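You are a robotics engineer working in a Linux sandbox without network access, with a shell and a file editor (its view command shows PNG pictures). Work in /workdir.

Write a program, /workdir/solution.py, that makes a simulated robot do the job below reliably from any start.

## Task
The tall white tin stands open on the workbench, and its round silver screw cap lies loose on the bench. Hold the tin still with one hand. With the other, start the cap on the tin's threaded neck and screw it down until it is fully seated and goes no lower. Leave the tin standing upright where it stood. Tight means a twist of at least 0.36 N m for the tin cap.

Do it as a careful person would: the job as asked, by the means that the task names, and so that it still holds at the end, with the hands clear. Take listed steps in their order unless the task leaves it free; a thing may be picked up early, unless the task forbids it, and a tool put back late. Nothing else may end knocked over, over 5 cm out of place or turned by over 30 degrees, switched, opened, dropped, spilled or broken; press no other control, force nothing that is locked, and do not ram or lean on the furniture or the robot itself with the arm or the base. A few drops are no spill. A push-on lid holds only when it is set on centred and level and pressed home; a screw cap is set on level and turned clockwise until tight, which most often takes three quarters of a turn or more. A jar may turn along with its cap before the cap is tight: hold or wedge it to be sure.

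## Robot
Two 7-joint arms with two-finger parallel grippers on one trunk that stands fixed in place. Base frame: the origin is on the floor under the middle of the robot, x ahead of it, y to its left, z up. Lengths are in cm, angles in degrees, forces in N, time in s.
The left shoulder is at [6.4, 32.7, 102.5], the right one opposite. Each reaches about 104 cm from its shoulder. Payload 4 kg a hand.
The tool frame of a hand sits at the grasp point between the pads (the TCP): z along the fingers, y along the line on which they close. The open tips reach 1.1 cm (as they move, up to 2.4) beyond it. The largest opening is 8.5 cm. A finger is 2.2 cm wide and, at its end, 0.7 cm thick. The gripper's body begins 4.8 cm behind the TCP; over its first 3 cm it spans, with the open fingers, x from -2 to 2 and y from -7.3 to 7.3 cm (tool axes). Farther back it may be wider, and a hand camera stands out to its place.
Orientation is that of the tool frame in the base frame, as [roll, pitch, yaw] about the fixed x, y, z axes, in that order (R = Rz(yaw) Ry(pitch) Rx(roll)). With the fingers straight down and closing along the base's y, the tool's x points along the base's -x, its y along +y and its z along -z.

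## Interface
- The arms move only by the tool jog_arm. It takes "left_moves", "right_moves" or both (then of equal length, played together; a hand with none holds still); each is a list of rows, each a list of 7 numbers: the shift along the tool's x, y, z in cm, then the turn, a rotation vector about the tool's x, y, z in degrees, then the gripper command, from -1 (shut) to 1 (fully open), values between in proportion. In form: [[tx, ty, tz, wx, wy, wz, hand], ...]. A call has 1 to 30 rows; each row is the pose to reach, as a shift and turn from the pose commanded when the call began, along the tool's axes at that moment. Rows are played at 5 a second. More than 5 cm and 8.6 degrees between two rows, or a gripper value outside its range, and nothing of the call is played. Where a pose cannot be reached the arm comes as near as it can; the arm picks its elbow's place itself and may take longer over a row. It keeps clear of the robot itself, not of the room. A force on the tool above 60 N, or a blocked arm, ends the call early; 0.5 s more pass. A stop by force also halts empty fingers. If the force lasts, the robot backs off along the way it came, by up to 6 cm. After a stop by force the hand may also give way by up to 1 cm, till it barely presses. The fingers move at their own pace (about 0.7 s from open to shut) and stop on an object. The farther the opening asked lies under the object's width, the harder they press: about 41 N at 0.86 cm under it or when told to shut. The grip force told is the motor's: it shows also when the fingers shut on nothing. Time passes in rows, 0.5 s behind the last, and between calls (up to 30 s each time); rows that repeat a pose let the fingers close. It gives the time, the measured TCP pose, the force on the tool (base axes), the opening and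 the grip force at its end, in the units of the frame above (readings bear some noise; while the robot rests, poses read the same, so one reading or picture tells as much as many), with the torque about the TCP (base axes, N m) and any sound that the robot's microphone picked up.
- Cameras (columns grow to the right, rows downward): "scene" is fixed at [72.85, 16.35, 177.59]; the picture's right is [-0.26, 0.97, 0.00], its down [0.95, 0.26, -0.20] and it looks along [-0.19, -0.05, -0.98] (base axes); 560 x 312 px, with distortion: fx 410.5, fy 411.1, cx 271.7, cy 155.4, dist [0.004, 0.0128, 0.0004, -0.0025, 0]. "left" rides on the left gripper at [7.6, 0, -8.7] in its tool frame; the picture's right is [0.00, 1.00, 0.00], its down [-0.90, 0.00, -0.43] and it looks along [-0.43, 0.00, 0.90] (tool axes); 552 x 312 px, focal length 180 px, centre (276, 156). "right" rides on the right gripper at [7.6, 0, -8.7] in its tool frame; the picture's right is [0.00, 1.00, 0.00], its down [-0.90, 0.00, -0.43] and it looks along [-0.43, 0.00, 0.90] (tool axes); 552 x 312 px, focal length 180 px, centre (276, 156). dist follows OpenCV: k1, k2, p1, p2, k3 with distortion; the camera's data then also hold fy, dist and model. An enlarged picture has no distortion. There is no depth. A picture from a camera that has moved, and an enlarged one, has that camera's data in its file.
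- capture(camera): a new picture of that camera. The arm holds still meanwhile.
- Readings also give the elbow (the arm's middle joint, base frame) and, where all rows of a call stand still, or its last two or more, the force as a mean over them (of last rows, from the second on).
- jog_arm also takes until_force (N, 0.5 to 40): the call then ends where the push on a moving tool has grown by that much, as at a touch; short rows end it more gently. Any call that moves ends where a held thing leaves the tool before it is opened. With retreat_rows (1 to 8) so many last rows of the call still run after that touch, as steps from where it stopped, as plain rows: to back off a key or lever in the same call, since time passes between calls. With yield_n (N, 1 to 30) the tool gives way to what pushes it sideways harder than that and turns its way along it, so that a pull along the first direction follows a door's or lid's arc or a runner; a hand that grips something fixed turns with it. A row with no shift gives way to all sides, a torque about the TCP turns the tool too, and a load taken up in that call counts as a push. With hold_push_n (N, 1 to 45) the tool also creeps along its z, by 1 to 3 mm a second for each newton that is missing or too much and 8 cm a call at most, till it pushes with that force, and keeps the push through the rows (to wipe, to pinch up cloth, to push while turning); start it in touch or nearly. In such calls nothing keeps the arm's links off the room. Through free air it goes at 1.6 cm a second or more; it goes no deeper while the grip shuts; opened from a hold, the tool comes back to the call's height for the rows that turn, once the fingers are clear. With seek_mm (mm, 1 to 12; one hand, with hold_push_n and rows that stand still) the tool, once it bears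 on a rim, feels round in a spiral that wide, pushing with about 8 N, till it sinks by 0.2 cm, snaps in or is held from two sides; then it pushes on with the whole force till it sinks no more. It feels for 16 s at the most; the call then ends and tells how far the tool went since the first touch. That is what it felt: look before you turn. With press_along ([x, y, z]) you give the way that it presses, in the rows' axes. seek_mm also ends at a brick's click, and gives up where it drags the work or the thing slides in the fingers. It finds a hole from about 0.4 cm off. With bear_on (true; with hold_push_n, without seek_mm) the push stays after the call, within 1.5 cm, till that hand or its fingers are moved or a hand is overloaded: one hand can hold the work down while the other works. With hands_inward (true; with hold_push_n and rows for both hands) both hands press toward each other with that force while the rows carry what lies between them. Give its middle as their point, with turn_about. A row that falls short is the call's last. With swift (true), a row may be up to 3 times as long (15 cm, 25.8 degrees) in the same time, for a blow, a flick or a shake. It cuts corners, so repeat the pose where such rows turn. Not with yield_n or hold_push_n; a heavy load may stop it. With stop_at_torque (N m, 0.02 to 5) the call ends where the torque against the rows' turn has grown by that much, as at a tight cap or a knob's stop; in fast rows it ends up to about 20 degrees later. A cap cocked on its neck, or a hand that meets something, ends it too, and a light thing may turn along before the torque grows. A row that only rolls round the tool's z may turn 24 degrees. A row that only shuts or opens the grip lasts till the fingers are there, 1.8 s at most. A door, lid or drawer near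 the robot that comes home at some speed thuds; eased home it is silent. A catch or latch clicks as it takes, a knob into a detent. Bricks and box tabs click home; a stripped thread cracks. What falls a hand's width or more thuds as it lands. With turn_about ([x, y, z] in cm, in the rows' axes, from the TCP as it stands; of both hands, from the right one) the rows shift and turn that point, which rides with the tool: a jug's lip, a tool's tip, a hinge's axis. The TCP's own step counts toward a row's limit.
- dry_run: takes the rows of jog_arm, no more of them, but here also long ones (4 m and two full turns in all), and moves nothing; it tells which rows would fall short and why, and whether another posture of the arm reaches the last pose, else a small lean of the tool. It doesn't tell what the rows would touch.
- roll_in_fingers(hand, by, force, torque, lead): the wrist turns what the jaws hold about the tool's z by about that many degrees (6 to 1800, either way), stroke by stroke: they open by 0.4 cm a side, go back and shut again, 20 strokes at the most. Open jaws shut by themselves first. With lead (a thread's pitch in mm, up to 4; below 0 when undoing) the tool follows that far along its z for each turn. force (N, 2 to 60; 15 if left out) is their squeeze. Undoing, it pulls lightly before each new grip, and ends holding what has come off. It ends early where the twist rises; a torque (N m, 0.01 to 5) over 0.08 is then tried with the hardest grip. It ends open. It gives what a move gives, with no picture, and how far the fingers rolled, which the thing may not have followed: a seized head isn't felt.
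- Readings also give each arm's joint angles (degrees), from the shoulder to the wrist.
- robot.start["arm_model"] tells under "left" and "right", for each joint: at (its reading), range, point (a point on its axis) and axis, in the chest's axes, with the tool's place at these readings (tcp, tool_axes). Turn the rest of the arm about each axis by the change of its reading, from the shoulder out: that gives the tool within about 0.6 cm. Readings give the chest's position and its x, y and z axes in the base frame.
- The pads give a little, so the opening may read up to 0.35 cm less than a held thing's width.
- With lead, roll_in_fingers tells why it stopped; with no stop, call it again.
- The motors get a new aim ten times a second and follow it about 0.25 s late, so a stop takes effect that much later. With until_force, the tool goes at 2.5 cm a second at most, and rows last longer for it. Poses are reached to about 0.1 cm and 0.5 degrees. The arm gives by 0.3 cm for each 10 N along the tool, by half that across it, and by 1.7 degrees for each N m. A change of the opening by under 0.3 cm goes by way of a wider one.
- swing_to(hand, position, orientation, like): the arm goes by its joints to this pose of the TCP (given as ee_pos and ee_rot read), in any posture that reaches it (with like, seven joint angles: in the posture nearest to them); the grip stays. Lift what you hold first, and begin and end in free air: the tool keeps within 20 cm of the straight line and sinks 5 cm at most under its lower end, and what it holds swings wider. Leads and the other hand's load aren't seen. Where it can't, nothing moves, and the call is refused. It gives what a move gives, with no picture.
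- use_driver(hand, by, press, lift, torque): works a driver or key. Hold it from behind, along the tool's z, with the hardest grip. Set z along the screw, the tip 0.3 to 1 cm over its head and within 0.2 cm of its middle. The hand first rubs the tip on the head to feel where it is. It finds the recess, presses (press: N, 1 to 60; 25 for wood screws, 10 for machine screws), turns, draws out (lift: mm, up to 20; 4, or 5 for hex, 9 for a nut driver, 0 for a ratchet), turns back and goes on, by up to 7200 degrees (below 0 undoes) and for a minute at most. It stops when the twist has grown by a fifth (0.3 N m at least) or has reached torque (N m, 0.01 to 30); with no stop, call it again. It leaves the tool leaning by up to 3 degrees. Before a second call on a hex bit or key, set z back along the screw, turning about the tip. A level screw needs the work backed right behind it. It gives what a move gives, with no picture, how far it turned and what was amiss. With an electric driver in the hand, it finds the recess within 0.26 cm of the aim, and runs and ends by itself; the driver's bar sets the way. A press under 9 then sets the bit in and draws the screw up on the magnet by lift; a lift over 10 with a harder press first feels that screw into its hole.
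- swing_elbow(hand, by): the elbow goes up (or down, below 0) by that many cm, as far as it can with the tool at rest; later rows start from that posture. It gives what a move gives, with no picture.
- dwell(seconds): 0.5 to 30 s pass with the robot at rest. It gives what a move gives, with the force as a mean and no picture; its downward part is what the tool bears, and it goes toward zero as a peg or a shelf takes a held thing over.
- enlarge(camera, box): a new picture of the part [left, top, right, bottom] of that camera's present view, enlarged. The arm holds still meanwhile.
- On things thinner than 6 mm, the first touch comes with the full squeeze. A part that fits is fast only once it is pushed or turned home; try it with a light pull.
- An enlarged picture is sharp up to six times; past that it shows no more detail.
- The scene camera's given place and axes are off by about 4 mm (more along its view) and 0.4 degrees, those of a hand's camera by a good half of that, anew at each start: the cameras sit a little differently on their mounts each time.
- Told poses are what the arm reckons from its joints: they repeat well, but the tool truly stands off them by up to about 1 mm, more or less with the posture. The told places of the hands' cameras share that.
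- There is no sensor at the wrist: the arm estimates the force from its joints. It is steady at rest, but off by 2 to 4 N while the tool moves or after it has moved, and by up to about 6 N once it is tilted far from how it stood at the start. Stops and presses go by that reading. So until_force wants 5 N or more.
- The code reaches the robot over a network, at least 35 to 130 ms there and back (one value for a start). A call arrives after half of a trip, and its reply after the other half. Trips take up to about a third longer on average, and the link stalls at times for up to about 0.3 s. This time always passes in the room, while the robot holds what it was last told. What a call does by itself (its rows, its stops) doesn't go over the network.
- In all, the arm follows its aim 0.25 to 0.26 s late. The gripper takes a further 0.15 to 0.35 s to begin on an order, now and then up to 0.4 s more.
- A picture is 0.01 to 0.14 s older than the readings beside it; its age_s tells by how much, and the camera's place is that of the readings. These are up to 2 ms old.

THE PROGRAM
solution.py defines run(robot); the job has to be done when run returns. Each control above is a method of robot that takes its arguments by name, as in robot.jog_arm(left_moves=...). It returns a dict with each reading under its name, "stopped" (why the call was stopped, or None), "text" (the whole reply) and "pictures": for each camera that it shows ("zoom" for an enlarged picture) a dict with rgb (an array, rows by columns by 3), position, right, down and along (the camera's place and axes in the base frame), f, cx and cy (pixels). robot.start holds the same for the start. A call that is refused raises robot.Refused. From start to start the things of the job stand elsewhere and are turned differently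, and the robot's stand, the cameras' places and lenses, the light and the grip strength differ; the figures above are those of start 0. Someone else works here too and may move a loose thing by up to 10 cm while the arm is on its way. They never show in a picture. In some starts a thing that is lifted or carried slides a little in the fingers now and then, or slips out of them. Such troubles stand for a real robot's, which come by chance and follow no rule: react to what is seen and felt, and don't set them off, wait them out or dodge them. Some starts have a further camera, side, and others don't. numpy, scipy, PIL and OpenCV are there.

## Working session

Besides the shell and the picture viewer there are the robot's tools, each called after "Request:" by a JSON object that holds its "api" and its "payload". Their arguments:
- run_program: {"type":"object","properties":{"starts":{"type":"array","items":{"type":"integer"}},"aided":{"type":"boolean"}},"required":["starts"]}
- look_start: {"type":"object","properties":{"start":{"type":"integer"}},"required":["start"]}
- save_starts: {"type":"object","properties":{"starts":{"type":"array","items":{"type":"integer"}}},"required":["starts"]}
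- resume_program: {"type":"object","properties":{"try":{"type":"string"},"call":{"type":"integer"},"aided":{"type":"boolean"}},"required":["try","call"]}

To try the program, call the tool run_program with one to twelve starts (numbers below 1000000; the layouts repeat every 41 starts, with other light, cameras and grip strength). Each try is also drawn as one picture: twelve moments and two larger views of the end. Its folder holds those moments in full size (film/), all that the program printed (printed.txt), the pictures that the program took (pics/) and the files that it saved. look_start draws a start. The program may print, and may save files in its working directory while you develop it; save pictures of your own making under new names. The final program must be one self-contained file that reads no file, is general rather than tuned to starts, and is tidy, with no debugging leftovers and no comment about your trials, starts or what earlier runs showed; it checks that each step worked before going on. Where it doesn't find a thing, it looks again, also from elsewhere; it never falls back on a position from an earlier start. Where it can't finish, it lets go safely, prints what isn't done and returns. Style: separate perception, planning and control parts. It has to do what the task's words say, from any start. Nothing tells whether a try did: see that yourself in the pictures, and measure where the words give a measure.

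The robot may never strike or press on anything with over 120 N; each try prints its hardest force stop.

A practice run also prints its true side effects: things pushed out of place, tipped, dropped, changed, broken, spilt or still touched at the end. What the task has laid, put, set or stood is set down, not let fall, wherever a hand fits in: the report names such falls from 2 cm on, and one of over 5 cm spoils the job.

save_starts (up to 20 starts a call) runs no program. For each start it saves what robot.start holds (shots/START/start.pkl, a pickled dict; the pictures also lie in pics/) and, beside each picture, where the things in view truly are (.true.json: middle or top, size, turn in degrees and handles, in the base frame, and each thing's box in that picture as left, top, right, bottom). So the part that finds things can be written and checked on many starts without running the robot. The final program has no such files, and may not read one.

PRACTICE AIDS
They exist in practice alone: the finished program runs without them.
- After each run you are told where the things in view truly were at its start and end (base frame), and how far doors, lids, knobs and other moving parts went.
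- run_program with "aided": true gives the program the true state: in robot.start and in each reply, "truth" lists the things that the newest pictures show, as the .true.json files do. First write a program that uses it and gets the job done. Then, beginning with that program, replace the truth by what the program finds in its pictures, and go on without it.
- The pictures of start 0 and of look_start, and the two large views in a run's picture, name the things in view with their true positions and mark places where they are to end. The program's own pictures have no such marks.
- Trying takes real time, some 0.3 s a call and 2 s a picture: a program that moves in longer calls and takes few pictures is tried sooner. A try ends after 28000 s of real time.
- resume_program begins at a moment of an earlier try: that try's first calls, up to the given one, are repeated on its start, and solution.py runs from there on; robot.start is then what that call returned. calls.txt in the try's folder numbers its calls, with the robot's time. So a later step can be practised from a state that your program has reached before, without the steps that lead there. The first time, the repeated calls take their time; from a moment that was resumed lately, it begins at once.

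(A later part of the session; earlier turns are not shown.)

Request:
{"api": "run_program", "payload": {"starts": [17,18,25,26,27,28,29,30,31,32,33,34], "aided": true}}

```text
start 17: the program ran to its end; ended at 222 s after 135 calls; force stops 0; side effects: none; picture: runs/018_start17/film.png
truly, at the start (base frame, cm): mould release tin middle [71.1, 6.0, 86.1], turned -45.0 degrees
truly, at the end (base frame, cm): mould release tin middle [71.2, 6.1, 86.1], turned -47.0 degrees; tin cap middle [71.2, 6.1, 93.8], turned 67.0 degrees; good bin middle [70.7, 50.9, 81.0], turned -43.0 degrees; reject bin middle [61.5, 60.1, 81.0], turned -45.0 degrees; raw component middle [97.6, 39.3, 78.7], turned -38.0 degrees
truly, parts that move: first near bristle tips slides from 0 (shut) to 28 (open) mm: -0 at the start, -0 to -0 on the way, -0 at the end; second near bristle tips slides from 0 (shut) to 28 (open) mm: -0 at the start, -0 to -0 on the way, -0 at the end; first near bristle tuft turns from 0 (shut) to 50 (open) degrees: 0 at the start, 0 to 0 on the way, 0 at the end; second near bristle tuft turns from 0 (shut) to 50 (open) degrees: -0 at the start, -0 to -0 on the way, -0 at the end
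The cap is seated and tight, and the tin stands where it stood.

start 18: the program ran to its end; ended at 221 s after 133 calls; force stops 0; side effects: none; picture: runs/018_start18/film.png
truly, at the start (base frame, cm): mould release tin middle [71.1, -8.1, 86.1], turned -45.0 degrees
truly, at the end (base frame, cm): mould release tin middle [71.0, -8.0, 86.1], turned -57.0 degrees; tin cap middle [71.0, -8.0, 93.8], turned 56.0 degrees; good bin middle [70.7, 36.8, 81.0], turned -43.0 degrees; reject bin middle [61.5, 46.0, 81.0], turned -45.0 degrees; raw component middle [97.6, 25.1, 78.7], turned -38.0 degrees; ink pad middle [89.4, 39.3, 78.8], turned -45.0 degrees; batch card middle [100.4, -10.6, 78.0], turned -42.0 degrees; raw component middle [101.3, 21.5, 78.7], turned -44.0 degrees
The cap is seated and tight, and the tin stands where it stood.

start 25: the program ran to its end; ended at 216 s after 134 calls; force stops 0; side effects: none; picture: runs/018_start25/film.png
truly, at the start (base frame, cm): mould release tin middle [74.6, 2.5, 86.1], turned -45.0 degrees
truly, at the end (base frame, cm): mould release tin middle [74.5, 2.5, 86.1], turned -48.0 degrees; tin cap middle [74.5, 2.5, 93.8], turned 68.0 degrees; good bin middle [74.2, 47.4, 81.0], turned -43.0 degrees; reject bin middle [65.0, 56.6, 81.0], turned -45.0 degrees; raw component middle [101.2, 35.7, 78.7], turned -38.0 degrees; batch card middle [103.9, 0.0, 78.0], turned -42.0 degrees; ink pad middle [92.9, 49.9, 78.8], turned -45.0 degrees
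truly, parts that move: second near bristle tips slides from 0 (shut) to 28 (open) mm: -0 at the start, -0 to -0 on the way, -0 at the end; second near bristle tuft turns from 0 (shut) to 50 (open) degrees: -0 at the start, -0 to -0 on the way, -0 at the end
The cap is seated and tight, and the tin stands where it stood.

start 26: the program ran to its end; ended at 240 s after 137 calls; force stops 0; side effects: none; picture: runs/018_start26/film.png
truly, at the start (base frame, cm): mould release tin middle [64.0, 13.1, 86.1], turned -45.0 degrees
truly, at the end (base frame, cm): mould release tin middle [63.9, 13.3, 86.1], turned -53.0 degrees; tin cap middle [63.9, 13.3, 93.8], turned 47.0 degrees; good bin middle [63.6, 58.0, 81.0], turned -43.0 degrees; reject bin middle [54.4, 67.2, 81.0], turned -45.0 degrees; raw component middle [90.6, 46.4, 78.7], turned -38.0 degrees; ink pad middle [82.3, 60.5, 78.8], turned -45.0 degrees; batch card middle [93.3, 10.6, 78.0], turned -42.0 degrees; raw component middle [94.2, 42.7, 78.7], turned -44.0 degrees
The cap is seated and tight, and the tin stands where it stood.

start 27: the program ran to its end; ended at 324 s after 198 calls; force stops 0; side effects: none; picture: runs/018_start27/film.png
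truly, at the start (base frame, cm): mould release tin middle [74.6, 2.5, 86.1], turned -45.0 degrees
truly, at the end (base frame, cm): mould release tin middle [74.6, 2.4, 86.1], turned -49.0 degrees; tin cap middle [74.6, 2.4, 93.8], turned 70.0 degrees; good bin middle [74.2, 47.4, 81.0], turned -43.0 degrees; reject bin middle [65.1, 56.6, 81.0], turned -45.0 degrees; raw component middle [101.2, 35.7, 78.7], turned -38.0 degrees
truly, parts that move: second near bristle tips slides from 0 (shut) to 28 (open) mm: -0 at the start, -0 to -0 on the way, -0 at the end; second near bristle tuft turns from 0 (shut) to 50 (open) degrees: -0 at the start, -0 to -0 on the way, -0 at the end
Setback: the fingers did not come down on the bench beside the cap.
Setback: the fingers did not come down on the bench beside the cap.
Setback: the fingers did not come down on the bench beside the cap.
The cap is seated and tight, and the tin stands where it stood.

start 28: the program ran to its end; ended at 244 s after 155 calls; force stops 0; side effects: none; picture: runs/018_start28/film.png
truly, at the start (base frame, cm): mould release tin middle [74.6, 16.6, 86.1], turned -45.0 degrees
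truly, at the end (base frame, cm): mould release tin middle [74.6, 16.6, 86.1], turned -44.0 degrees; tin cap middle [74.6, 16.6, 93.8], turned 67.0 degrees; good bin middle [74.2, 61.5, 81.0], turned -43.0 degrees; reject bin middle [65.0, 70.7, 81.0], turned -45.0 degrees
truly, parts that move: first near bristle tips slides from 0 (shut) to 28 (open) mm: -0 at the start, -0 to -0 on the way, -0 at the end; second near bristle tips slides from 0 (shut) to 28 (open) mm: -0 at the start, -0 to -0 on the way, -0 at the end; first near bristle tuft turns from 0 (shut) to 50 (open) degrees: 0 at the start, 0 to 0 on the way, 0 at the end; second near bristle tuft turns from 0 (shut) to 50 (open) degrees: -0 at the start, -0 to -0 on the way, -0 at the end; first left bristle tips slides from 0 (shut) to 28 (open) mm: -0 at the start, -0 to -0 on the way, -0 at the end; first left bristle tuft turns from 0 (shut) to 50 (open) degrees: 0 at the start, 0 to 0 on the way, 0 at the end
The cap is seated and tight, and the tin stands where it stood.

start 29: the program ran to its end; ended at 222 s after 138 calls; force stops 0; side effects: none; picture: runs/018_start29/film.png
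truly, at the start (base frame, cm): mould release tin middle [44.5, -41.0, 86.1], turned -90.0 degrees; tin cap middle [44.0, -57.0, 78.7], turned -90.0 degrees; batch card middle [63.5, -63.5, 78.0], turned -87.0 degrees
truly, at the end (base frame, cm): mould release tin middle [44.5, -41.0, 86.1], turned -88.0 degrees; tin cap middle [44.5, -41.0, 93.8], turned 38.0 degrees; good bin middle [76.0, -9.0, 81.0], turned -88.0 degrees; reject bin middle [76.0, 4.0, 81.0], turned -90.0 degrees
truly, parts that move: first near bristle tips slides from 0 (shut) to 28 (open) mm: -0 at the start, -0 to -0 on the way, -0 at the end; second near bristle tips slides from 0 (shut) to 28 (open) mm: -0 at the start, -0 to -0 on the way, -0 at the end; first near bristle tuft turns from 0 (shut) to 50 (open) degrees: 0 at the start, 0 to 0 on the way, 0 at the end; second near bristle tuft turns from 0 (shut) to 50 (open) degrees: -0 at the start, -0 to -0 on the way, -0 at the end; first left bristle tips slides from 0 (shut) to 28 (open) mm: -0 at the start, -0 to -0 on the way, -0 at the end; first left bristle tuft turns from 0 (shut) to 50 (open) degrees: 0 at the start, 0 to 0 on the way, 0 at the end
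The cap is seated and tight, and the tin stands where it stood.

start 30: the program ran to its end; ended at 221 s after 134 calls; force stops 0; side effects: none; picture: runs/018_start30/film.png
truly, at the start (base frame, cm): mould release tin middle [71.1, -8.1, 86.1], turned -45.0 degrees
truly, at the end (base frame, cm): mould release tin middle [71.0, -8.2, 86.1], turned -46.0 degrees; tin cap middle [71.0, -8.2, 93.8], turned 76.0 degrees; good bin middle [70.7, 36.8, 81.0], turned -43.0 degrees; reject bin middle [61.5, 46.0, 81.0], turned -45.0 degrees; raw component middle [97.7, 25.1, 78.7], turned -38.0 degrees; ink pad middle [89.4, 39.2, 78.8], turned -45.0 degrees; batch card middle [100.4, -10.6, 78.0], turned -42.0 degrees; raw component middle [101.3, 21.4, 78.7], turned -44.0 degrees
The cap is seated and tight, and the tin stands where it stood.

start 31: the program ran to its end; ended at 220 s after 131 calls; force stops 0; side effects: none; picture: runs/018_start31/film.png
truly, at the start (base frame, cm): mould release tin middle [67.5, 16.6, 86.1], turned -45.0 degrees
truly, at the end (base frame, cm): mould release tin middle [67.5, 16.5, 86.1], turned -40.0 degrees; tin cap middle [67.5, 16.5, 93.8], turned 73.0 degrees; good bin middle [67.2, 61.5, 81.0], turned -43.0 degrees; reject bin middle [58.0, 70.7, 81.0], turned -45.0 degrees
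truly, parts that move: first near bristle tips slides from 0 (shut) to 28 (open) mm: -0 at the start, -0 to -0 on the way, -0 at the end; second near bristle tips slides from 0 (shut) to 28 (open) mm: -0 at the start, -0 to -0 on the way, -0 at the end; first near bristle tuft turns from 0 (shut) to 50 (open) degrees: 0 at the start, 0 to 0 on the way, 0 at the end; second near bristle tuft turns from 0 (shut) to 50 (open) degrees: -0 at the start, -0 to -0 on the way, -0 at the end
The cap is seated and tight, and the tin stands where it stood.

start 32: the program ran to its end; ended at 215 s after 135 calls; force stops 0; side effects: none; picture: runs/018_start32/film.png
truly, at the start (base frame, cm): mould release tin middle [49.5, -36.0, 86.1], turned -90.0 degrees; tin cap middle [49.0, -52.0, 78.7], turned -90.0 degrees; batch card middle [68.5, -58.5, 78.0], turned -87.0 degrees
truly, at the end (base frame, cm): mould release tin middle [49.5, -36.0, 86.1], turned -87.0 degrees; tin cap middle [49.5, -36.0, 93.8], turned 34.0 degrees; good bin middle [81.0, -4.0, 81.0], turned -88.0 degrees
truly, parts that move: first near bristle tips slides from 0 (shut) to 28 (open) mm: -0 at the start, -0 to -0 on the way, -0 at the end; second near bristle tips slides from 0 (shut) to 28 (open) mm: -0 at the start, -0 to -0 on the way, -0 at the end; first near bristle tuft turns from 0 (shut) to 50 (open) degrees: 0 at the start, 0 to 0 on the way, 0 at the end; second near bristle tuft turns from 0 (shut) to 50 (open) degrees: -0 at the start, -0 to -0 on the way, -0 at the end; first left bristle tuft turns from 0 (shut) to 50 (open) degrees: 0 at the start, 0 to 0 on the way, 0 at the end
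The cap is seated and tight, and the tin stands where it stood.

start 33: the program ran to its end; ended at 218 s after 131 calls; force stops 0; side effects: none; picture: runs/018_start33/film.png
truly, at the start (base frame, cm): mould release tin middle [67.5, 2.5, 86.1], turned -45.0 degrees
truly, at the end (base frame, cm): mould release tin middle [67.6, 2.5, 86.1], turned -51.0 degrees; tin cap middle [67.6, 2.5, 93.8], turned 64.0 degrees; good bin middle [67.2, 47.4, 81.0], turned -43.0 degrees; reject bin middle [58.0, 56.6, 81.0], turned -45.0 degrees; raw component middle [94.1, 35.7, 78.7], turned -38.0 degrees; batch card middle [96.9, 0.0, 78.0], turned -42.0 degrees; ink pad middle [85.9, 49.8, 78.8], turned -45.0 degrees
The cap is seated and tight, and the tin stands where it stood.

start 34: the program ran to its end; ended at 220 s after 134 calls; force stops 0; side effects: none; picture: runs/018_start34/film.png
truly, at the start (base frame, cm): mould release tin middle [71.1, -1.1, 86.1], turned -45.0 degrees
truly, at the end (base frame, cm): mould release tin middle [71.0, -1.2, 86.1], turned -52.0 degrees; tin cap middle [71.0, -1.2, 93.8], turned 64.0 degrees; good bin middle [70.7, 43.8, 81.0], turned -43.0 degrees; reject bin middle [61.5, 53.0, 81.0], turned -45.0 degrees; raw component middle [97.7, 32.2, 78.7], turned -38.0 degrees; ink pad middle [89.4, 46.3, 78.8], turned -45.0 degrees; batch card middle [100.4, -3.5, 78.0], turned -42.0 degrees; raw component middle [101.3, 28.5, 78.7], turned -44.0 degrees
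truly, parts that move: first near bristle tips slides from 0 (shut) to 28 (open) mm: -0 at the start, -0 to -0 on the way, -0 at the end; second near bristle tips slides from 0 (shut) to 28 (open) mm: -0 at the start, -0 to -0 on the way, -0 at the end; first near bristle tuft turns from 0 (shut) to 50 (open) degrees: 0 at the start, 0 to 0 on the way, 0 at the end; second near bristle tuft turns from 0 (shut) to 50 (open) degrees: -0 at the start, -0 to -0 on the way, -0 at the end
The cap is seated and tight, and the tin stands where it stood.
```

```bash
cd /workdir && python3 dev/sum.py 018 | sed 's/cap0.*//' | cut -c1-260; grep "bench\|hover\|tin \|survey" runs/018_start27/dbg.txt; grep "until_force': 6" runs/018_start27/spy.txt | cut -c1-330
```

```text
018_start17 | tin 0.87 0.86 0.73 0.71 0.87 | ring [('4', '2')] | touch 0.907 | tw 0.18 -0.07 0.47 0.71 0.83 | grip 24.1
    side (-0.45 -1.10 -3 s0.97) (0.15 1.06 4 s1.98) (0.00 0.79 0 s1.93) (-0.02 -0.81 0 s2.39) (-0.07 -1.12 0 s2.11) | heard [] | tin (('71.1, 6.0, 86.1', '-45.0'), ('71.2, 6.1, 86.1', '-47.0'), 0) 
    turned 270 (max 270) pieces  0.18 0.14 0.18 0.03 -0.01 0.06 0.06 0.07 0.1 0.15 0.16 0.33 0.64 0.75 0.69
018_start18 | tin 0.86 0.88 0.78 0.71 0.86 | ring [('4', '2')] | touch 0.907 | tw 0.01 0.07 0.51 1.06 1.09 | grip 42.6
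    side (-0.41 -1.12 -4 s0.77) (0.07 0.78 0 s2.28) (0.06 -0.80 1 s2.50) (0.04 -1.14 -0 s2.25) | heard [] | tin (('71.1, -8.1, 86.1', '-45.0'), ('71.0, -8.0, 86.1', '-57.0'), 0) 
    turned 271 (max 271) pieces  0.15 0.22 0.29 0.03 0.2 0.08 -0.01 0.09 0.08 0.33 0.42 0.71 1.11 0.48 1.16
018_start25 | tin 0.85 0.87 0.79 0.65 0.88 | ring [('3', '2')] | touch -0.08 0.819 | tw -0.11 0.03 0.77 0.75 0.80 | grip 29.6
    side (-0.45 -1.10 -4 s0.89) (-0.11 0.94 0 s2.15) (0.11 -0.81 0 s2.42) (0.07 -1.14 0 s2.23) | heard [] | tin (('74.6, 2.5, 86.1', '-45.0'), ('74.5, 2.5, 86.1', '-48.0'), 0) 
    turned 271 (max 271) pieces  -0.04 -0.06 -0.2 -0.06 -0.05 0.01 -0.07 -0.23 -0.03 0.04 0.5 0.7 0.62 0.71
018_start26 | tin 0.86 0.83 0.78 0.68 0.89 | ring [('4', '4')] | touch 0.052 0.832 | tw 0.15 -0.15 0.49 0.50 0.66 | grip 30.8
    side (-0.82 -1.23 -4 s0.77) (-0.07 0.91 -0 s2.21) (0.06 -0.79 1 s2.47) (0.07 -1.18 -1 s2.18) | heard [] | tin (('64.0, 13.1, 86.1', '-45.0'), ('63.9, 13.3, 86.1', '-53.0'), 0) 
    turned 268 (max 269) pieces 05 0.14 -0.11 -0.02 -0.07 0.04 -0.08 -0.08 0.08 0.35 0.43 0.6 0.45 0.6 0.78
018_start27 | tin 0.85 0.82 0.80 0.67 0.86 | ring [('4', '1'), ('3', '1'), ('3', '1'), ('4', '1')] | touch 0.829 | tw 0.00 -0.06 0.54 0.65 0.63 | grip 31.7 31.1 30.3 29.6
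    side (-0.41 -1.07 -3 s0.87) (-0.39 -1.09 -4 s0.88) (-0.41 -1.09 -4 s0.88) (-0.41 -1.09 -4 s0.88) (0.13 0.92 5 s2.21) (-0.02 0.85 0 s2.05) (0.02 -0.80 1 s2.47) (0.06 -1.10 1 s2.31) | heard [] | tin (('74.6, 2.5, 86.1', '-45.0'), ('74.6, 2.4, 86.1', '-49.0')
    turned 270 (max 270) pieces -0.12 -0.19 -0.2 -0.3 0.13 0.08 0.05 0.08 0.11 0.06 0.26 0.49 0.7 0.67 0.73
018_start28 | tin 0.84 0.85 0.69 0.74 0.85 | ring [('4', '3')] | touch 0.944 | tw -0.07 -0.00 -0.05 0.17 0.32 0.59 1.03 | grip 39.4
    side (-0.28 -1.11 -5 s1.06) (0.13 0.72 -0 s2.14) (0.02 0.79 -4 s1.97) (0.02 0.81 0 s1.95) (0.02 -0.88 0 s2.05) (-0.04 -1.21 -1 s2.06) | heard [] | tin (('74.6, 16.6, 86.1', '-45.0'), ('74.6, 16.6, 86.1', '-44.0'), 0) 
    turned 270 (max 270) pieces 4 0.11 0.19 0.17 0.26 -0.01 0.02 -0.01 -0.04 -0.03 0.03 0.36 0.55 0.55 1.17
018_start29 | tin 0.89 0.88 0.74 0.73 0.85 | ring [('10', '2')] | touch 0.811 | tw -0.07 -0.00 0.62 0.43 0.46 | grip 38.9
    side (-1.11 -1.07 -12 s1.07) (0.06 0.94 -1 s1.91) (0.04 -0.84 0 s2.28) (0.00 -1.12 1 s2.16) | heard [] | tin (('44.5, -41.0, 86.1', '-90.0'), ('44.5, -41.0, 86.1', '-88.0'), 0) 
    turned 270 (max 271) pieces 0.15 -0.25 -0.06 0.05 -0.05 -0.17 -0.11 -0.12 -0.1 0.07 0.34 0.65 0.69 0.55
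018_start30 | tin 0.87 0.89 0.81 0.72 0.88 | ring [('3', '1')] | touch -0.00 0.914 | tw -0.03 -0.07 0.70 0.62 0.50 | grip 27.0
    side (-0.41 -1.10 -4 s0.78) (-0.09 0.84 0 s2.29) (0.07 -0.85 0 s2.44) (0.07 -1.12 -0 s2.38) | heard [] | tin (('71.1, -8.1, 86.1', '-45.0'), ('71.0, -8.2, 86.1', '-46.0'), 0) 
    turned 261 (max 261) pieces 3 -0.01 0.3 0.07 0.04 0.07 0.26 0.08 0.06 0.17 0.1 0.19 0.44 0.85 0.78 0.86
018_start31 | tin 0.86 0.83 0.77 0.68 0.87 | ring [('4', '4')] | touch 0.814 | tw 0.04 -0.03 0.53 0.71 0.71 | grip 31.6
    side (-1.09 -1.05 -12 s1.06) (0.00 0.90 0 s2.26) (0.06 -0.85 0 s2.30) (0.02 -1.15 -0 s2.22) | heard [] | tin (('67.5, 16.6, 86.1', '-45.0'), ('67.5, 16.5, 86.1', '-40.0'), 0) 
    turned 269 (max 269) pieces .28 0.26 0.2 0.3 0.36 0.34 -0.2 0.19 0.11 0.23 0.08 0.2 0.42 0.74 0.78 0.83
018_start32 | tin 0.89 0.82 0.70 0.73 0.87 | ring [('4', '2')] | touch 0.011 0.881 | tw 0.11 0.09 0.66 0.76 0.75 | grip 33.0
    side (-0.43 -1.15 -4 s1.13) (-0.11 0.79 -1 s1.92) (0.00 -0.90 -0 s2.31) (0.04 -1.21 3 s2.03) | heard [] | tin (('49.5, -36.0, 86.1', '-90.0'), ('49.5, -36.0, 86.1', '-87.0'), 0) 
    turned 269 (max 270) pieces .26 0.33 0.28 0.25 0.01 0.03 0.01 -0.07 -0.11 -0.07 0.13 0.45 0.69 0.74 0.8
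018_start33 | tin 0.86 0.82 0.75 0.67 0.84 | ring [('6', '4')] | touch 0.817 | tw 0.01 0.04 0.45 0.51 0.72 | grip 33.7
    side (-0.45 -1.18 0 s0.86) (-0.06 0.93 1 s2.29) (0.02 -0.79 2 s2.43) (-0.04 -1.12 0 s2.19) | heard [] | tin (('67.5, 2.5, 86.1', '-45.0'), ('67.6, 2.5, 86.1', '-51.0'), 0) 
    turned 266 (max 267) pieces .17 -0.1 -0.13 -0.05 0.05 0.08 0.28 0.23 0.11 0.16 0.09 0.35 0.55 0.51 0.56
018_start34 | tin 0.85 0.86 0.77 0.66 0.84 | ring [('4', '6')] | touch 0.055 0.945 | tw -0.02 0.13 0.43 0.75 0.65 | grip 27.7
    side (-0.39 -1.20 -1 s0.88) (0.06 0.90 2 s2.21) (0.21 -0.81 1 s2.44) (0.07 -1.11 -1 s2.29) | heard [] | tin (('71.1, -1.1, 86.1', '-45.0'), ('71.0, -1.2, 86.1', '-52.0'), 0) 
    turned 270 (max 271) pieces  -0.01 -0.09 0.01 0.04 -0.05 0.05 -0.1 -0.12 -0.05 0.09 0.39 0.44 0.64 0.72
4 survey [74.15  2.55 92.45] [85.26 -9.26 76.25]
8 tin [74.64  2.52 94.42] 0.856
10 tin [74.67  2.49 94.37] 0.826
12 tin [74.62  2.54 94.44] 0.801
16 tin [74.55  2.52 94.36] 0.679
33 hover [85.26 -9.26 78.24] [85.76 -9.21 78.24]
35 bench None [85.54 -9.21 78.24] force 31.7
54 hover [85.   -9.24 78.24] [85.76 -9.2  78.24]
56 bench None [85.54 -9.21 78.24] force 31.1
75 hover [84.91 -9.17 78.24] [85.78 -9.2  78.24]
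77 bench None [85.57 -9.2  78.24] force 30.3
96 hover [84.92 -9.17 78.24] [85.75 -9.19 78.24]
99 bench 77.902 [85.53 -9.19 78.24] force 29.6
198 tin [74.61  2.42 94.42] 0.866
35 jog_arm {'until_force': 6.0} right 68.2 [84.97, -9.31, 80.11] [-179.8, -40.3, 16.2] 5.89 [17.1, 61.8, 1.0, 64.6, -2.4, 13.3, 1.4] [-2.8, -0.7, 3.3] [('mould', [74.5, 2.4, 86.1], -46.0, 0), ('tin c', [85.6, -9.2, 78.7], -45.0, 0)] []
56 jog_arm {'until_force': 6.0} right 101.8 [85.0, -9.44, 80.1] [179.9, -40.4, 17.1] 5.89 [16.2, 61.9, -0.3, 64.5, -1.2, 13.2, 1.9] [-2.9, 0.3, 2.1] [('mould', [74.5, 2.4, 86.1], -47.0, 0), ('tin c', [85.6, -9.2, 78.7], -45.0, 0)] []
77 jog_arm {'until_force': 6.0} right 135.5 [85.09, -9.48, 80.11] [179.9, -40.3, 17.1] 5.83 [16.4, 62.0, 0.2, 64.3, -2.2, 13.5, 2.6] [-1.3, -0.2, 1.6] [('mould', [74.5, 2.4, 86.1], -48.0, 0), ('tin c', [85.6, -9.2, 78.7], -45.0, 0)] []
98 jog_arm {'until_force': 6.0} right 169.3 [84.89, -9.27, 80.12] [-180.0, -40.5, 16.7] 5.83 [16.8, 61.7, 0.3, 64.9, -1.3, 12.9, 1.1] [-1.5, 1.0, -2.8] [('mould', [74.5, 2.4, 86.1], -48.0, 0), ('tin c', [85.6, -9.2, 78.7], -45.0, 0)] ["stopped in row 26 (right hand): the force on the tool changed by as much as was asked; the com
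107 jog_arm {'until_force': 6.0} right 188.8 [74.02, 1.98, 95.72] [-180.0, -45.1, 40.9] 3.97 [10.8, 44.3, -20.0, 77.6, -3.1, 16.9, 23.7] [0.0, 1.6, -3.0] [('mould', [74.6, 2.4, 86.1], -48.0, 0), ('tin c', [74.6, 2.4, 94.1], -19.0, 0)] ["stopped in row 19 (right hand): the force on the tool changed by as much as was asked; the co
```

```bash
cd /workdir && cat dev/build.sh && wc -l src/*.py && cat src/a_head.py && cat src/d_control.py
```

```text
#!/bin/bash
cd /workdir
cat src/a_head.py src/b_percept.py src/c_plan.py src/d_control.py src/e_job.py > solution.py
[ "$1" = spy ] && cat dev/shim.py >> solution.py
python3 -m py_compile solution.py && wc -l solution.py
  102 src/a_head.py
  297 src/b_percept.py
  345 src/c_plan.py
  425 src/d_control.py
  132 src/e_job.py
 1301 total
"""Screw the loose cap onto the tall tin.

One hand grips the tin's body from the side.  The other, leaning so that it
reaches far, picks up the cap, sets it on the neck and turns it about the
neck's axis, stroke by stroke, until it is seated and tight.  The holding
hand's camera watches the neck from the side; the turning hand's camera looks
down on the neck and the bench.

Lengths are in cm, angles in degrees, forces in N and torques in N m.
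"""
from contextlib import suppress
from dataclasses import dataclass
from itertools import islice, permutations, product

import cv2
import numpy as np
from scipy.ndimage import gaussian_filter1d, map_coordinates, median_filter
from scipy.spatial.transform import Rotation

# The things of the job
TIN_RADIUS = 4.2
TIN_HEIGHT = 16.2
MOUTH_RADIUS = 1.5
NECK_PROFILE = ((1.55, 0.0), (1.55, -1.4))          # (radius, height over the rim)
BODY_PROFILE = ((3.3, -1.55), (TIN_RADIUS, -2.3), (TIN_RADIUS, -TIN_HEIGHT))
CAP_RADIUS = 2.0
CAP_HEIGHT = 1.5
CAP_BORE = 1.7           # the radius of its open side
START_DEPTH = 0.85       # the cap's lower edge under the rim: resting on the thread
SEATED_DEPTH = 1.15      # ... and screwed home
PITCH = 0.4
TIGHT = 0.36

# The gripper
MAX_OPENING = 8.5
PAD_HALF_WIDTH = 1.1

UP = np.array([0.0, 0.0, 1.0])


class Failure(Exception):
    """A step did not work; the message says what was seen."""


class OutOfReach(Failure):
    """The hands cannot see or get at a thing in the way that they are placed."""


def heading(azimuth):
    """The level unit vector at this azimuth."""
    return np.array([np.cos(np.radians(azimuth)), np.sin(np.radians(azimuth)), 0.0])


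def azimuth_of(vector):
    return float(np.degrees(np.arctan2(vector[1], vector[0])))


def at_height(point, z):
    return np.array([point[0], point[1], z])


def level_distance(a, b):
    return float(np.hypot(a[0] - b[0], a[1] - b[1]))


def wrapped(angle):
    return (angle + 180.0) % 360.0 - 180.0


@dataclass
class Pose:
    """A tool frame: its origin and, as columns, its axes."""
    point: np.ndarray
    axes: np.ndarray

    def shifted(self, shift):
        return Pose(self.point + shift, self.axes)

    def to_base(self, local):
        return self.point + np.asarray(local) @ self.axes.T

    def to_local(self, point):
        return (np.asarray(point) - self.point) @ self.axes

    def turned(self, pivot, axis, angle):
        turn = Rotation.from_rotvec(np.asarray(axis) * angle, degrees=True).as_matrix()
        return Pose(pivot + turn @ (self.point - pivot), turn @ self.axes)

    def step_to(self, other):
        """Shift and rotation vector, in this frame, that lead to the other."""
        turn = Rotation.from_matrix(self.axes.T @ other.axes).as_rotvec(degrees=True)
        return self.to_local(other.point), turn

    def line_to(self, other, step, turn_step):
        """Evenly spaced poses up to the other, no farther apart than given."""
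        shift, turn = self.step_to(other)
        count = int(np.ceil(max(np.linalg.norm(shift) / step, np.linalg.norm(turn) / turn_step, 1)))
        return [Pose(self.to_base(shift * part),
                     self.axes @ Rotation.from_rotvec(turn * part, degrees=True).as_matrix())
                for part in np.arange(1, count + 1) / count]


# ================================================================= control

FIRM = 0.5               # a stroke ends at this twist, so as not to drag the tin round
PIECE = 10.0             # of a stroke, between two readings of the twist


class Camera:
    """Takes the pictures of one camera and looks for things in them."""

    def __init__(self, robot, name):
        self.robot, self.name, self.view = robot, name, None

    def look(self):
        self.view = View(self.robot.capture(camera=self.name)["pictures"][self.name])
        return self.view

    def look_closer(self, point, radius):
        """An enlarged picture of a ball; None if the last look does not show it."""
        box = self.view.box_around(point, radius)
        return box and View(self.robot.enlarge(camera=self.name, box=box)["pictures"]["zoom"])

    def find_tin(self, centre):
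        """The middle of the open tin's rim, its distance taken from its size; or None."""
        for guess in tin_candidates(self.look(), centre, 70.0)[:4]:
            zoom = self.look_closer(guess, 6.0)
            mouth = zoom and measure_mouth(zoom, guess)
            if mouth:
                return zoom.position + (mouth.centre - zoom.position) * MOUTH_RADIUS / mouth.radius
        return None

    def find_cap(self, centre, reach):
        """The lying cap near a point of the bench: its lower side's middle and a close picture."""
        for guess in cap_candidates(self.look(), centre + CAP_HEIGHT * UP, reach):
            zoom = self.look_closer(guess, 3.5)
            top = zoom and measure_cap(zoom, guess)
            if top is not None:
                return top - CAP_HEIGHT * UP, zoom
        return None


class Hand:
    """Moves one hand through poses of the base frame and keeps its latest readings."""

    def __init__(self, robot, side, readings):
        self.robot, self.side, self.readings = robot, side, readings
        self.arm, self.camera = Arm(robot.start, side), Camera(robot, side)
        self.aim = self.pose
        self.opening = min(self.read("grip_width"), MAX_OPENING)

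    def read(self, name):
        return self.readings[f"{self.side}_{name}"]

    @property
    def pose(self):
        axes = Rotation.from_euler("xyz", self.read("ee_rot"), degrees=True).as_matrix()
        return Pose(np.array(self.read("ee_pos")), axes)

    @property
    def joints(self):
        return np.array(self.read("joint angles"))

    def holds(self, width):
        return self.opening == 0 and abs(self.read("grip_width") - width) < 0.6

    def call(self, control, **arguments):
        try:
            reply = getattr(self.robot, control)(**arguments)
        except self.robot.Refused as refusal:
            raise Failure(f"{control} was refused: {refusal}") from refusal
        self.readings.update(reply)
        return reply

    def rows(self, poses):
        grip = 2 * self.opening / MAX_OPENING - 1
        rows = [[*map(float, np.concatenate(self.aim.step_to(pose))), grip] for pose in poses]
        return {f"{self.side}_moves": rows}

    def rest(self):
        """Come to rest; with no load on it, the tool then stands where it is aimed."""
        self.call("dwell", seconds=0.5)
        self.aim = self.pose

    def play(self, poses, **stops):
        """Run through the poses.  Returns why that was stopped, or None."""
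        for first in range(0, len(poses), 30):
            part = poses[first:first + 30]
            stopped = self.call("jog_arm", **self.rows(part), **stops)["stopped"]
            self.aim = self.pose if stopped else part[-1]
            if stopped:
                return stopped
        return None

    def move(self, poses, settle=3):
        """Run through the poses and settle for some rows at the last; any stop is a failure."""
        stopped = self.play(poses + poses[-1:] * settle)
        if stopped:
            self.rest()
            raise Failure(stopped)

    def go(self, *corners, step=2.5):
        """Move through free air in straight lines, and make sure of arriving."""
        for _ in range(3):
            poses = []
            for corner in corners:
                poses += (poses[-1] if poses else self.aim).line_to(corner, step, 5.0)
            self.move(poses)
            shift, turn = map(np.linalg.norm, self.pose.step_to(corners[-1]))
            if shift < 0.2 and turn < 1.2:
                return
            self.rest()
            corners = corners[-1:]
        if shift > 0.4 or turn > 2.0:
            raise Failure(f"the {self.side} hand fell short by {shift:.1f} cm and {turn:.0f} degrees")

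    def feel(self, shift, step=0.15, force=6.0):
        """Shift slowly.  Returns the pose at which the hand met something, else None."""
        target = self.aim.shifted(shift)
        if not self.play(self.aim.line_to(target, step, 2.0) + [target] * 2, until_force=force):
            return None
        stopped_at = self.aim
        self.rest()
        return max(stopped_at, self.aim, key=lambda pose: pose.point @ shift)

    def seek_down(self):
        """Press down lightly and feel round until what is held sinks over a rim."""
        self.call("jog_arm", **self.rows([self.aim] * 3), hold_push_n=8.0, seek_mm=5.0,
                  press_along=(-UP @ self.aim.axes).tolist())
        self.rest()

    def swing_directly(self, target, posture):
        # Written out, since Euler angles of a level tool are not unique.
        orientation = [180.0, -tilt_of(target), azimuth_of(np.cross(UP, target.axes[:, 1]))]
        self.call("swing_to", hand=self.side, position=target.point.tolist(),
                  orientation=orientation, like=posture.tolist())
        self.rest()
        if np.linalg.norm(self.aim.point - target.point) > 1.0:
            raise Failure(f"the {self.side} hand did not reach its place")

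    def swing(self, target, posture):
        """Rise to the target's height, then go there by the joints, in two stages if need be."""
        if self.aim.point[2] < target.point[2] - 2:
            raised = plan_rise(self.arm, self.joints, self.aim, target.point[2])
            self.go(raised or Pose(at_height(self.aim.point, target.point[2]), self.aim.axes))
        try:
            self.swing_directly(target, posture)
        except Failure:
            self.swing_directly(*next(lookouts(self.arm)))
            self.swing_directly(target, posture)

    def grip(self, opening):
        """Set the fingers; 0 squeezes."""
        self.opening = opening
        self.move([self.aim])


class Holder:
    """The hand that holds the tin still and watches its neck from the side."""

    def __init__(self, hand, plan):
        self.hand, self.plan = hand, plan
        self.way_out = None      # a pose clear of the tin, once the hand is down beside it
        self.mouth = None        # the rim's middle as the arm has it
        self.rim = None          # ... and as the camera sees it
        self.bare_score = None   # of the neck with no cap on it

    @property
    def has_tin(self):
        return self.hand.holds(2 * TIN_RADIUS)

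    def take(self, rim):
        """Close in on the tin, with a new look at each stage, and grip it."""
        hand, azimuth = self.hand, self.plan.azimuth
        hand.swing(self.plan.entry, self.plan.posture)
        hand.opening = MAX_OPENING
        self.way_out = tin_grasp(rim + 3 * UP, azimuth, HOLD_STANDOFF)
        hand.go(self.way_out)
        for reach, least_share, standoff in ((4.5, 0.7, 9.0), (1.2, 0.7, 3.5), (0.8, 0.6, 3.5)):
            view = hand.camera.look()
            rim = measure_tin(view, rim, reach, least_share)
            if rim is None:
                raise Failure("the tin is not where it was seen")
            error = sideways_error(view, hand.pose, hand.read("grip_width")) * hand.pose.axes[:, 1]
            hand.go(tin_grasp(rim - error, azimuth, standoff), step=1.5)
        if hand.feel(3.5 * heading(azimuth), 0.2, 10.0):
            raise Failure("the open fingers met the tin")
        hand.grip(0.0)
        if not self.has_tin:
            raise Failure("the fingers did not get the tin")
        gripped = measure_tin(hand.camera.look(), rim, 0.8, 0.5)
        self.mouth, self.rim = rim - error, rim if gripped is None else gripped
        self.bare_score = self.measure_neck().score

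    def measure_neck(self):
        side = measure_cap_side(self.hand.camera.look_closer(self.rim + 0.9 * UP, 3.2), self.rim)
        dbg("side", side)
        return side

    def see_cap(self):
        """The cap on or just over the neck, or None."""
        side = self.measure_neck()
        return side if side.score > max(self.bare_score + 0.3, 1.35) else None

    def release(self):
        """Open the fingers and draw them straight back."""
        hand = self.hand
        if self.way_out:
            hand.grip(MAX_OPENING)
            hand.rest()
            hand.go(hand.aim.shifted(-3.5 * hand.aim.axes[:, 2]), step=0.25)
            hand.go(self.way_out)
            self.way_out = None

    def sees_tin_standing(self):
        return measure_tin(self.hand.camera.look(), self.rim, 2.0, 0.6) is not None


class Turner:
    """The hand that fetches the cap, sets it on the neck and turns it."""

    def __init__(self, hand, plan, holder):
        self.hand, self.plan, self.holder = hand, plan, holder
        self.neck = None         # the rim's middle as this arm has it
        self.bias = None         # of this hand's camera: ahead and to the left
        self.pick = None         # the way that the hand last went down to the bench
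        self.picked_at = None
        self.depth = START_DEPTH

    @property
    def has_cap(self):
        return self.hand.holds(2 * CAP_RADIUS)

    @property
    def is_at_neck(self):
        return level_distance(self.hand.aim.point, self.holder.mouth) < TIN_RADIUS

    def over_neck(self, rise, tilt):
        return cap_grasp(self.neck + rise * UP, self.plan.side_on, tilt)

    def squeeze_cap(self):
        self.hand.grip(0.0)
        if not self.has_cap:
            raise Failure("the fingers did not get the cap")

    def locate_neck(self):
        """Look down on the mouth from three sides."""
        hand, plan, mouth = self.hand, self.plan, self.holder.mouth
        hand.swing(plan.entry, plan.posture)
        hand.opening = CAP_OPENING
        azimuths, circles = (plan.first, plan.last, plan.middle), []
        for azimuth in azimuths:
            hand.go(*[cap_grasp(mouth + LOOK_RISE * UP, way, plan.tilt) for way in (plan.middle, azimuth)])
            hand.camera.look()
            circles.append(measure_mouth(hand.camera.look_closer(mouth, 3.0), mouth))
        found = all(circles) and split_bias(azimuths, [circle.centre for circle in circles])
        if not found:
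            raise Failure("the tin's mouth is not seen clearly from above")
        self.neck, self.bias = np.append(found[0], mouth[2]), found[1]

    def hover(self, pick, cap):
        """Bring the open fingers just over the cap.  Returns its place and if it is overturned."""
        hand, expected = self.hand, cap
        hand.opening = CAP_OPENING
        hand.go(pick.high)
        self.pick = pick
        error = self.bias @ [heading(pick.azimuth), heading(pick.azimuth + 90)]
        for _ in range(3):
            hand.go(pick.above(cap))
            top, zoom = hand.camera.find_cap(cap, 4.0) or (None, None)
            dbg("hover", cap, top)
            if top is None or level_distance(top, expected) > 2.5:
                break
            cap, before = top - error, cap
            if level_distance(cap, before) < 0.8:
                return cap, is_overturned(zoom, top + CAP_HEIGHT * UP)
        raise Failure("the cap is not where it was seen")

    def grip_lying(self, cap):
        """Feel for the bench beside the cap, and grip the cap just above it."""
        hand, pick = self.hand, self.pick
        hand.go(pick.grasp(cap + (CAP_HEIGHT + 0.5) * UP), step=1.0)
        touch = hand.feel(-(CAP_HEIGHT + 2.0) * UP)
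        bench = touch and touch.to_base(pad_corner(CAP_OPENING))[2]
        dbg("bench", bench, cap, "force", self.holder.hand.read("grip_force"))
        if touch is None or abs(bench - cap[2]) > 0.6:
            raise Failure("the fingers did not come down on the bench beside the cap")
        self.picked_at, self.neck[2] = at_height(cap, bench), bench + TIN_HEIGHT
        hand.go(pick.grasp(self.picked_at), step=0.3)
        self.squeeze_cap()

    def turn_over(self, cap, landing):
        """Stand the overturned cap on edge and topple it on to its open side."""
        hand, holder = self.hand, self.holder
        hand.go(self.pick.high)
        plan = plan_turn_over(hand.arm, hand.joints, cap, landing, holder.mouth, holder.plan)
        if plan is None:
            raise OutOfReach("there is no room to turn the cap over")
        self.grip_lying(self.hover(plan.pick, cap)[0])
        hand.go(*plan.rolling, step=1.5)
        hand.feel(-1.8 * UP)
        hand.grip(CAP_OPENING)
        hand.go(plan.toppling[0], step=1.0)
        hand.grip(0.0)
        hand.go(*plan.toppling[1:], step=0.4)
        hand.go(*plan.unrolling)
        self.withdraw()

    def fetch(self, cap, landing):
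        """Carry the cap over the neck; False if it lay overturned and was turned over instead."""
        hand, holder = self.hand, self.holder
        pick = plan_fetch(hand.arm, hand.joints, cap, holder.mouth, holder.plan, self.plan)
        if pick is None:
            raise OutOfReach("the free hand cannot get at the cap")
        cap, overturned = self.hover(pick, cap)
        if overturned:
            self.turn_over(cap, landing)
            return False
        self.grip_lying(cap)
        hand.go(pick.above(self.picked_at), pick.high, self.over_neck(CARRY_RISE, pick.tilt), step=1.5)
        return True

    def lift_off(self, side):
        """Take a cap that sits askew off the neck."""
        hand = self.hand
        place = side.offset * np.cross(UP, side.toward) + side.height * UP
        hand.opening = CAP_OPENING
        hand.go(self.over_neck(CARRY_RISE, self.plan.tilt))
        hand.go(self.over_neck(0.0, self.plan.tilt).shifted(place), step=0.5)
        self.squeeze_cap()
        if hand.feel((CARRY_RISE - side.height) * UP, force=10.0):
            hand.grip(CAP_OPENING)
            self.stroke(-self.plan.sweep)
            raise Failure("the cap was stuck askew on the neck")

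    def set_on(self):
        """Lower the held cap over the neck until it rests on the thread, and let go of it."""
        hand = self.hand
        grasp = self.over_neck(HOVER_RISE, tilt_of(hand.aim))
        for _ in range(3):
            hand.go(grasp, step=1.0)
            side = self.holder.see_cap()
            if side is None:
                raise Failure("the cap is not seen over the neck")
            if side.is_level and abs(side.offset) < 0.12:
                break
            grasp = recentred(grasp, side, self.neck)
        on_rim = hand.aim.point[2] - side.height
        touch = hand.feel(-(side.height + SEATED_DEPTH + 0.5) * UP)
        dbg("touch", touch and on_rim - touch.point[2], on_rim - hand.aim.point[2])
        if touch and on_rim - touch.point[2] < 0.4:
            hand.seek_down()
            touch = hand.aim
            dbg("seek", on_rim - touch.point[2])
        if not self.has_cap or touch is None or on_rim - touch.point[2] < 0.4:
            raise Failure("the cap did not go over the neck")
        hand.grip(CAP_OPENING)
        self.depth = START_DEPTH
        self.rise()

    @property
    def twist(self):
        """The clockwise twist between the hands, from the latest readings of both."""
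        return (self.hand.read("moment")[2] - self.holder.hand.read("moment")[2]) / 2

    def mean_twist(self):
        twists = [self.twist]
        for _ in range(3):
            self.hand.call("dwell", seconds=0.5)
            twists.append(self.twist)
        dbg("twist", np.array(twists))
        return float(np.mean(twists))

    def stroke(self, sweep):
        """Grip the cap, turn it clockwise by the sweep or until it is firm, and let go.

        Returns the twist that the cap still bore at the end.
        """
        hand, plan = self.hand, self.plan
        azimuth, piece = plan.middle + sweep / 2, np.copysign(PIECE, sweep)
        present = azimuth + wrapped(azimuth_of(hand.aim.axes[:, 0]) - azimuth)
        hand.opening = CAP_OPENING
        hand.go(*arc_round(self.neck - self.depth * UP, plan.tilt, present, azimuth), step=1.0)
        self.squeeze_cap()
        slack = self.twist
        for _ in range(round(sweep / piece)):
            self.depth = np.clip(self.depth + PITCH * piece / 360, START_DEPTH, SEATED_DEPTH)
            hand.move(arc_round(self.neck - (self.depth + PRESS_DEPTH) * UP, plan.tilt,
                                azimuth, azimuth - piece), settle=0)
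            azimuth -= piece
            dbg("piece", round(self.twist - slack, 2))
            if self.twist - slack > FIRM:
                break
        loaded = self.mean_twist()
        hand.grip(CAP_OPENING)
        if not self.holder.has_tin:
            raise Failure("the tin slipped out of the holding hand")
        return loaded - self.mean_twist()

    def rise(self):
        """Lift the open fingers off the cap, out of the holder's view of it."""
        hand = self.hand
        hand.rest()
        hand.go(hand.aim.shifted((START_DEPTH + CARRY_RISE) * UP), step=1.0)

    def put_back(self):
        """Set the held cap down where it was picked up."""
        hand, pick = self.hand, self.pick
        if self.is_at_neck:
            hand.go(self.over_neck(CARRY_RISE, pick.tilt), pick.high, step=1.5)
        hand.go(pick.above(self.picked_at), step=1.5)
        hand.feel(-(CAP_HEIGHT + LOOK_RISE + 1.0) * UP)
        hand.grip(CAP_OPENING)

    def withdraw(self):
        """Put down what is held and go back to the entry, high over everything."""
        hand = self.hand
        if self.has_cap and self.pick:
            self.put_back()
        hand.grip(CAP_OPENING)
        if hand.aim.point[2] < self.holder.mouth[2] + CARRY_RISE:
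            self.rise()
            if self.pick and not self.is_at_neck:
                hand.go(self.pick.high)
        hand.swing(self.plan.entry, self.plan.posture)
```

```bash
cd /workdir && cat src/e_job.py
```

```text
# ================================================================= the job

ATTEMPTS = 8
MOST_STROKES = 24
SHORT_SWEEP = 20.0       # of a stroke once the cap resists
RESISTING = 0.22         # the twist from which it is taken to do so


class Job:
    """Holds the tin, starts the cap and screws it down; each step can be taken up again."""

    def __init__(self, robot):
        readings = dict(robot.start)
        self.hands = {side: Hand(robot, side, readings) for side in ("left", "right")}
        self.fixed_cameras = [Camera(robot, name) for name in robot.start["pictures"]
                              if name not in self.hands]
        self.workplace = np.array(robot.start["chest position"]) + [55.0, 0.0, -8.0]
        self.holder = self.turner = None
        self.cap = None          # where the lying cap was seen, until a hand goes for it
        self.cap_home = None     # where it lay first: a free place on the bench
        self.strokes = 0

    def cameras(self, free_hands):
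        """Each camera as it stands; then again, with the free hands moved to other places."""
        yield from self.fixed_cameras + [hand.camera for hand in self.hands.values()]
        for hand in free_hands:
            for pose, posture in lookouts(hand.arm):
                with suppress(Failure):
                    hand.swing(pose, posture)
                yield from [hand.camera] + self.fixed_cameras

    def find_tin(self):
        for camera in self.cameras(self.hands.values()):
            mouth = camera.find_tin(self.workplace)
            if mouth is not None:
                return mouth
        raise Failure("the open tin is not found")

    def find_cap(self, mouth, free_hands):
        for camera in self.cameras(free_hands):
            found = camera.find_cap(mouth - TIN_HEIGHT * UP, 45.0)
            if found:
                return found[0]
        raise OutOfReach("the cap is not found on the bench")

    def hold_tin(self):
        mouth = self.find_tin()
        self.cap = self.find_cap(mouth, self.hands.values())
        dbg("survey", mouth, self.cap)
        holder, turner, hold, turn = plan_job([hand.arm for hand in self.hands.values()], mouth, self.cap)
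        self.holder = Holder(self.hands[holder], hold)
        self.turner = Turner(self.hands[turner], turn, self.holder)
        self.holder.take(mouth)
        if self.cap_home is None:
            self.cap_home = self.cap

    def fetch_cap(self):
        turner, mouth = self.turner, self.holder.mouth
        bench = mouth[2] - TIN_HEIGHT
        for _ in range(3):
            cap, self.cap = self.cap, None
            if cap is None:
                cap = self.find_cap(mouth, [turner.hand])
                turner.withdraw()
            if turner.fetch(at_height(cap, bench), at_height(self.cap_home, bench)):
                return
        raise Failure("the cap still lies overturned")

    def start_cap(self):
        """Have the cap rest level on the thread."""
        if self.turner.neck is None:
            self.turner.locate_neck()
        side = self.holder.see_cap() if self.cap is None else None
        for _ in range(3):
            if side and side.is_started:
                return
            if side:
                self.turner.lift_off(side)
            else:
                self.fetch_cap()
            self.turner.set_on()
            side = self.holder.see_cap()
        if not (side and side.is_started):
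            raise Failure("the cap does not rest level on the thread")

    def screw_down(self):
        """Turn until the cap has resisted three strokes in a row and borne the full twist."""
        turner, borne = self.turner, []
        while len(borne) < 3 or max(borne[1:]) < TIGHT:
            if self.strokes == MOST_STROKES:
                raise Failure("the cap does not grow tight")
            self.strokes += 1
            twist = turner.stroke(SHORT_SWEEP if borne else turner.plan.sweep)
            borne = borne + [twist] if twist > RESISTING else []
            dbg("stroke", self.strokes, twist)
        turner.rise()
        side = self.holder.see_cap()
        if not (side and side.is_seated):
            raise Failure("the cap is tight but not seen fully seated")

    def carry_out(self):
        if not (self.holder and self.holder.has_tin):
            self.hold_tin()
        self.start_cap()
        self.screw_down()

    def clear_hands(self, keep_tin):
        """Take the turning hand away and, unless the tin is to be kept, the holding hand."""
        if self.holder and self.holder.mouth is not None:
            with suppress(Failure):
                self.turner.withdraw()
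        if self.holder and not (keep_tin and self.holder.has_tin):
            with suppress(Failure):
                self.holder.release()


def run(robot):
    job = Job(robot)
    for _ in range(ATTEMPTS):
        try:
            job.carry_out()
        except Failure as failure:
            print(f"Setback: {failure}.")
            job.clear_hands(keep_tin=not isinstance(failure, OutOfReach))
        else:
            job.clear_hands(keep_tin=False)
            standing = job.holder.sees_tin_standing()
            print("The cap is seated and tight" + (
                ", and the tin stands where it stood." if standing else "; the tin is not seen in its place."))
            return
    job.clear_hands(keep_tin=False)
    print("Not done: the cap is not screwed down tight.")
```

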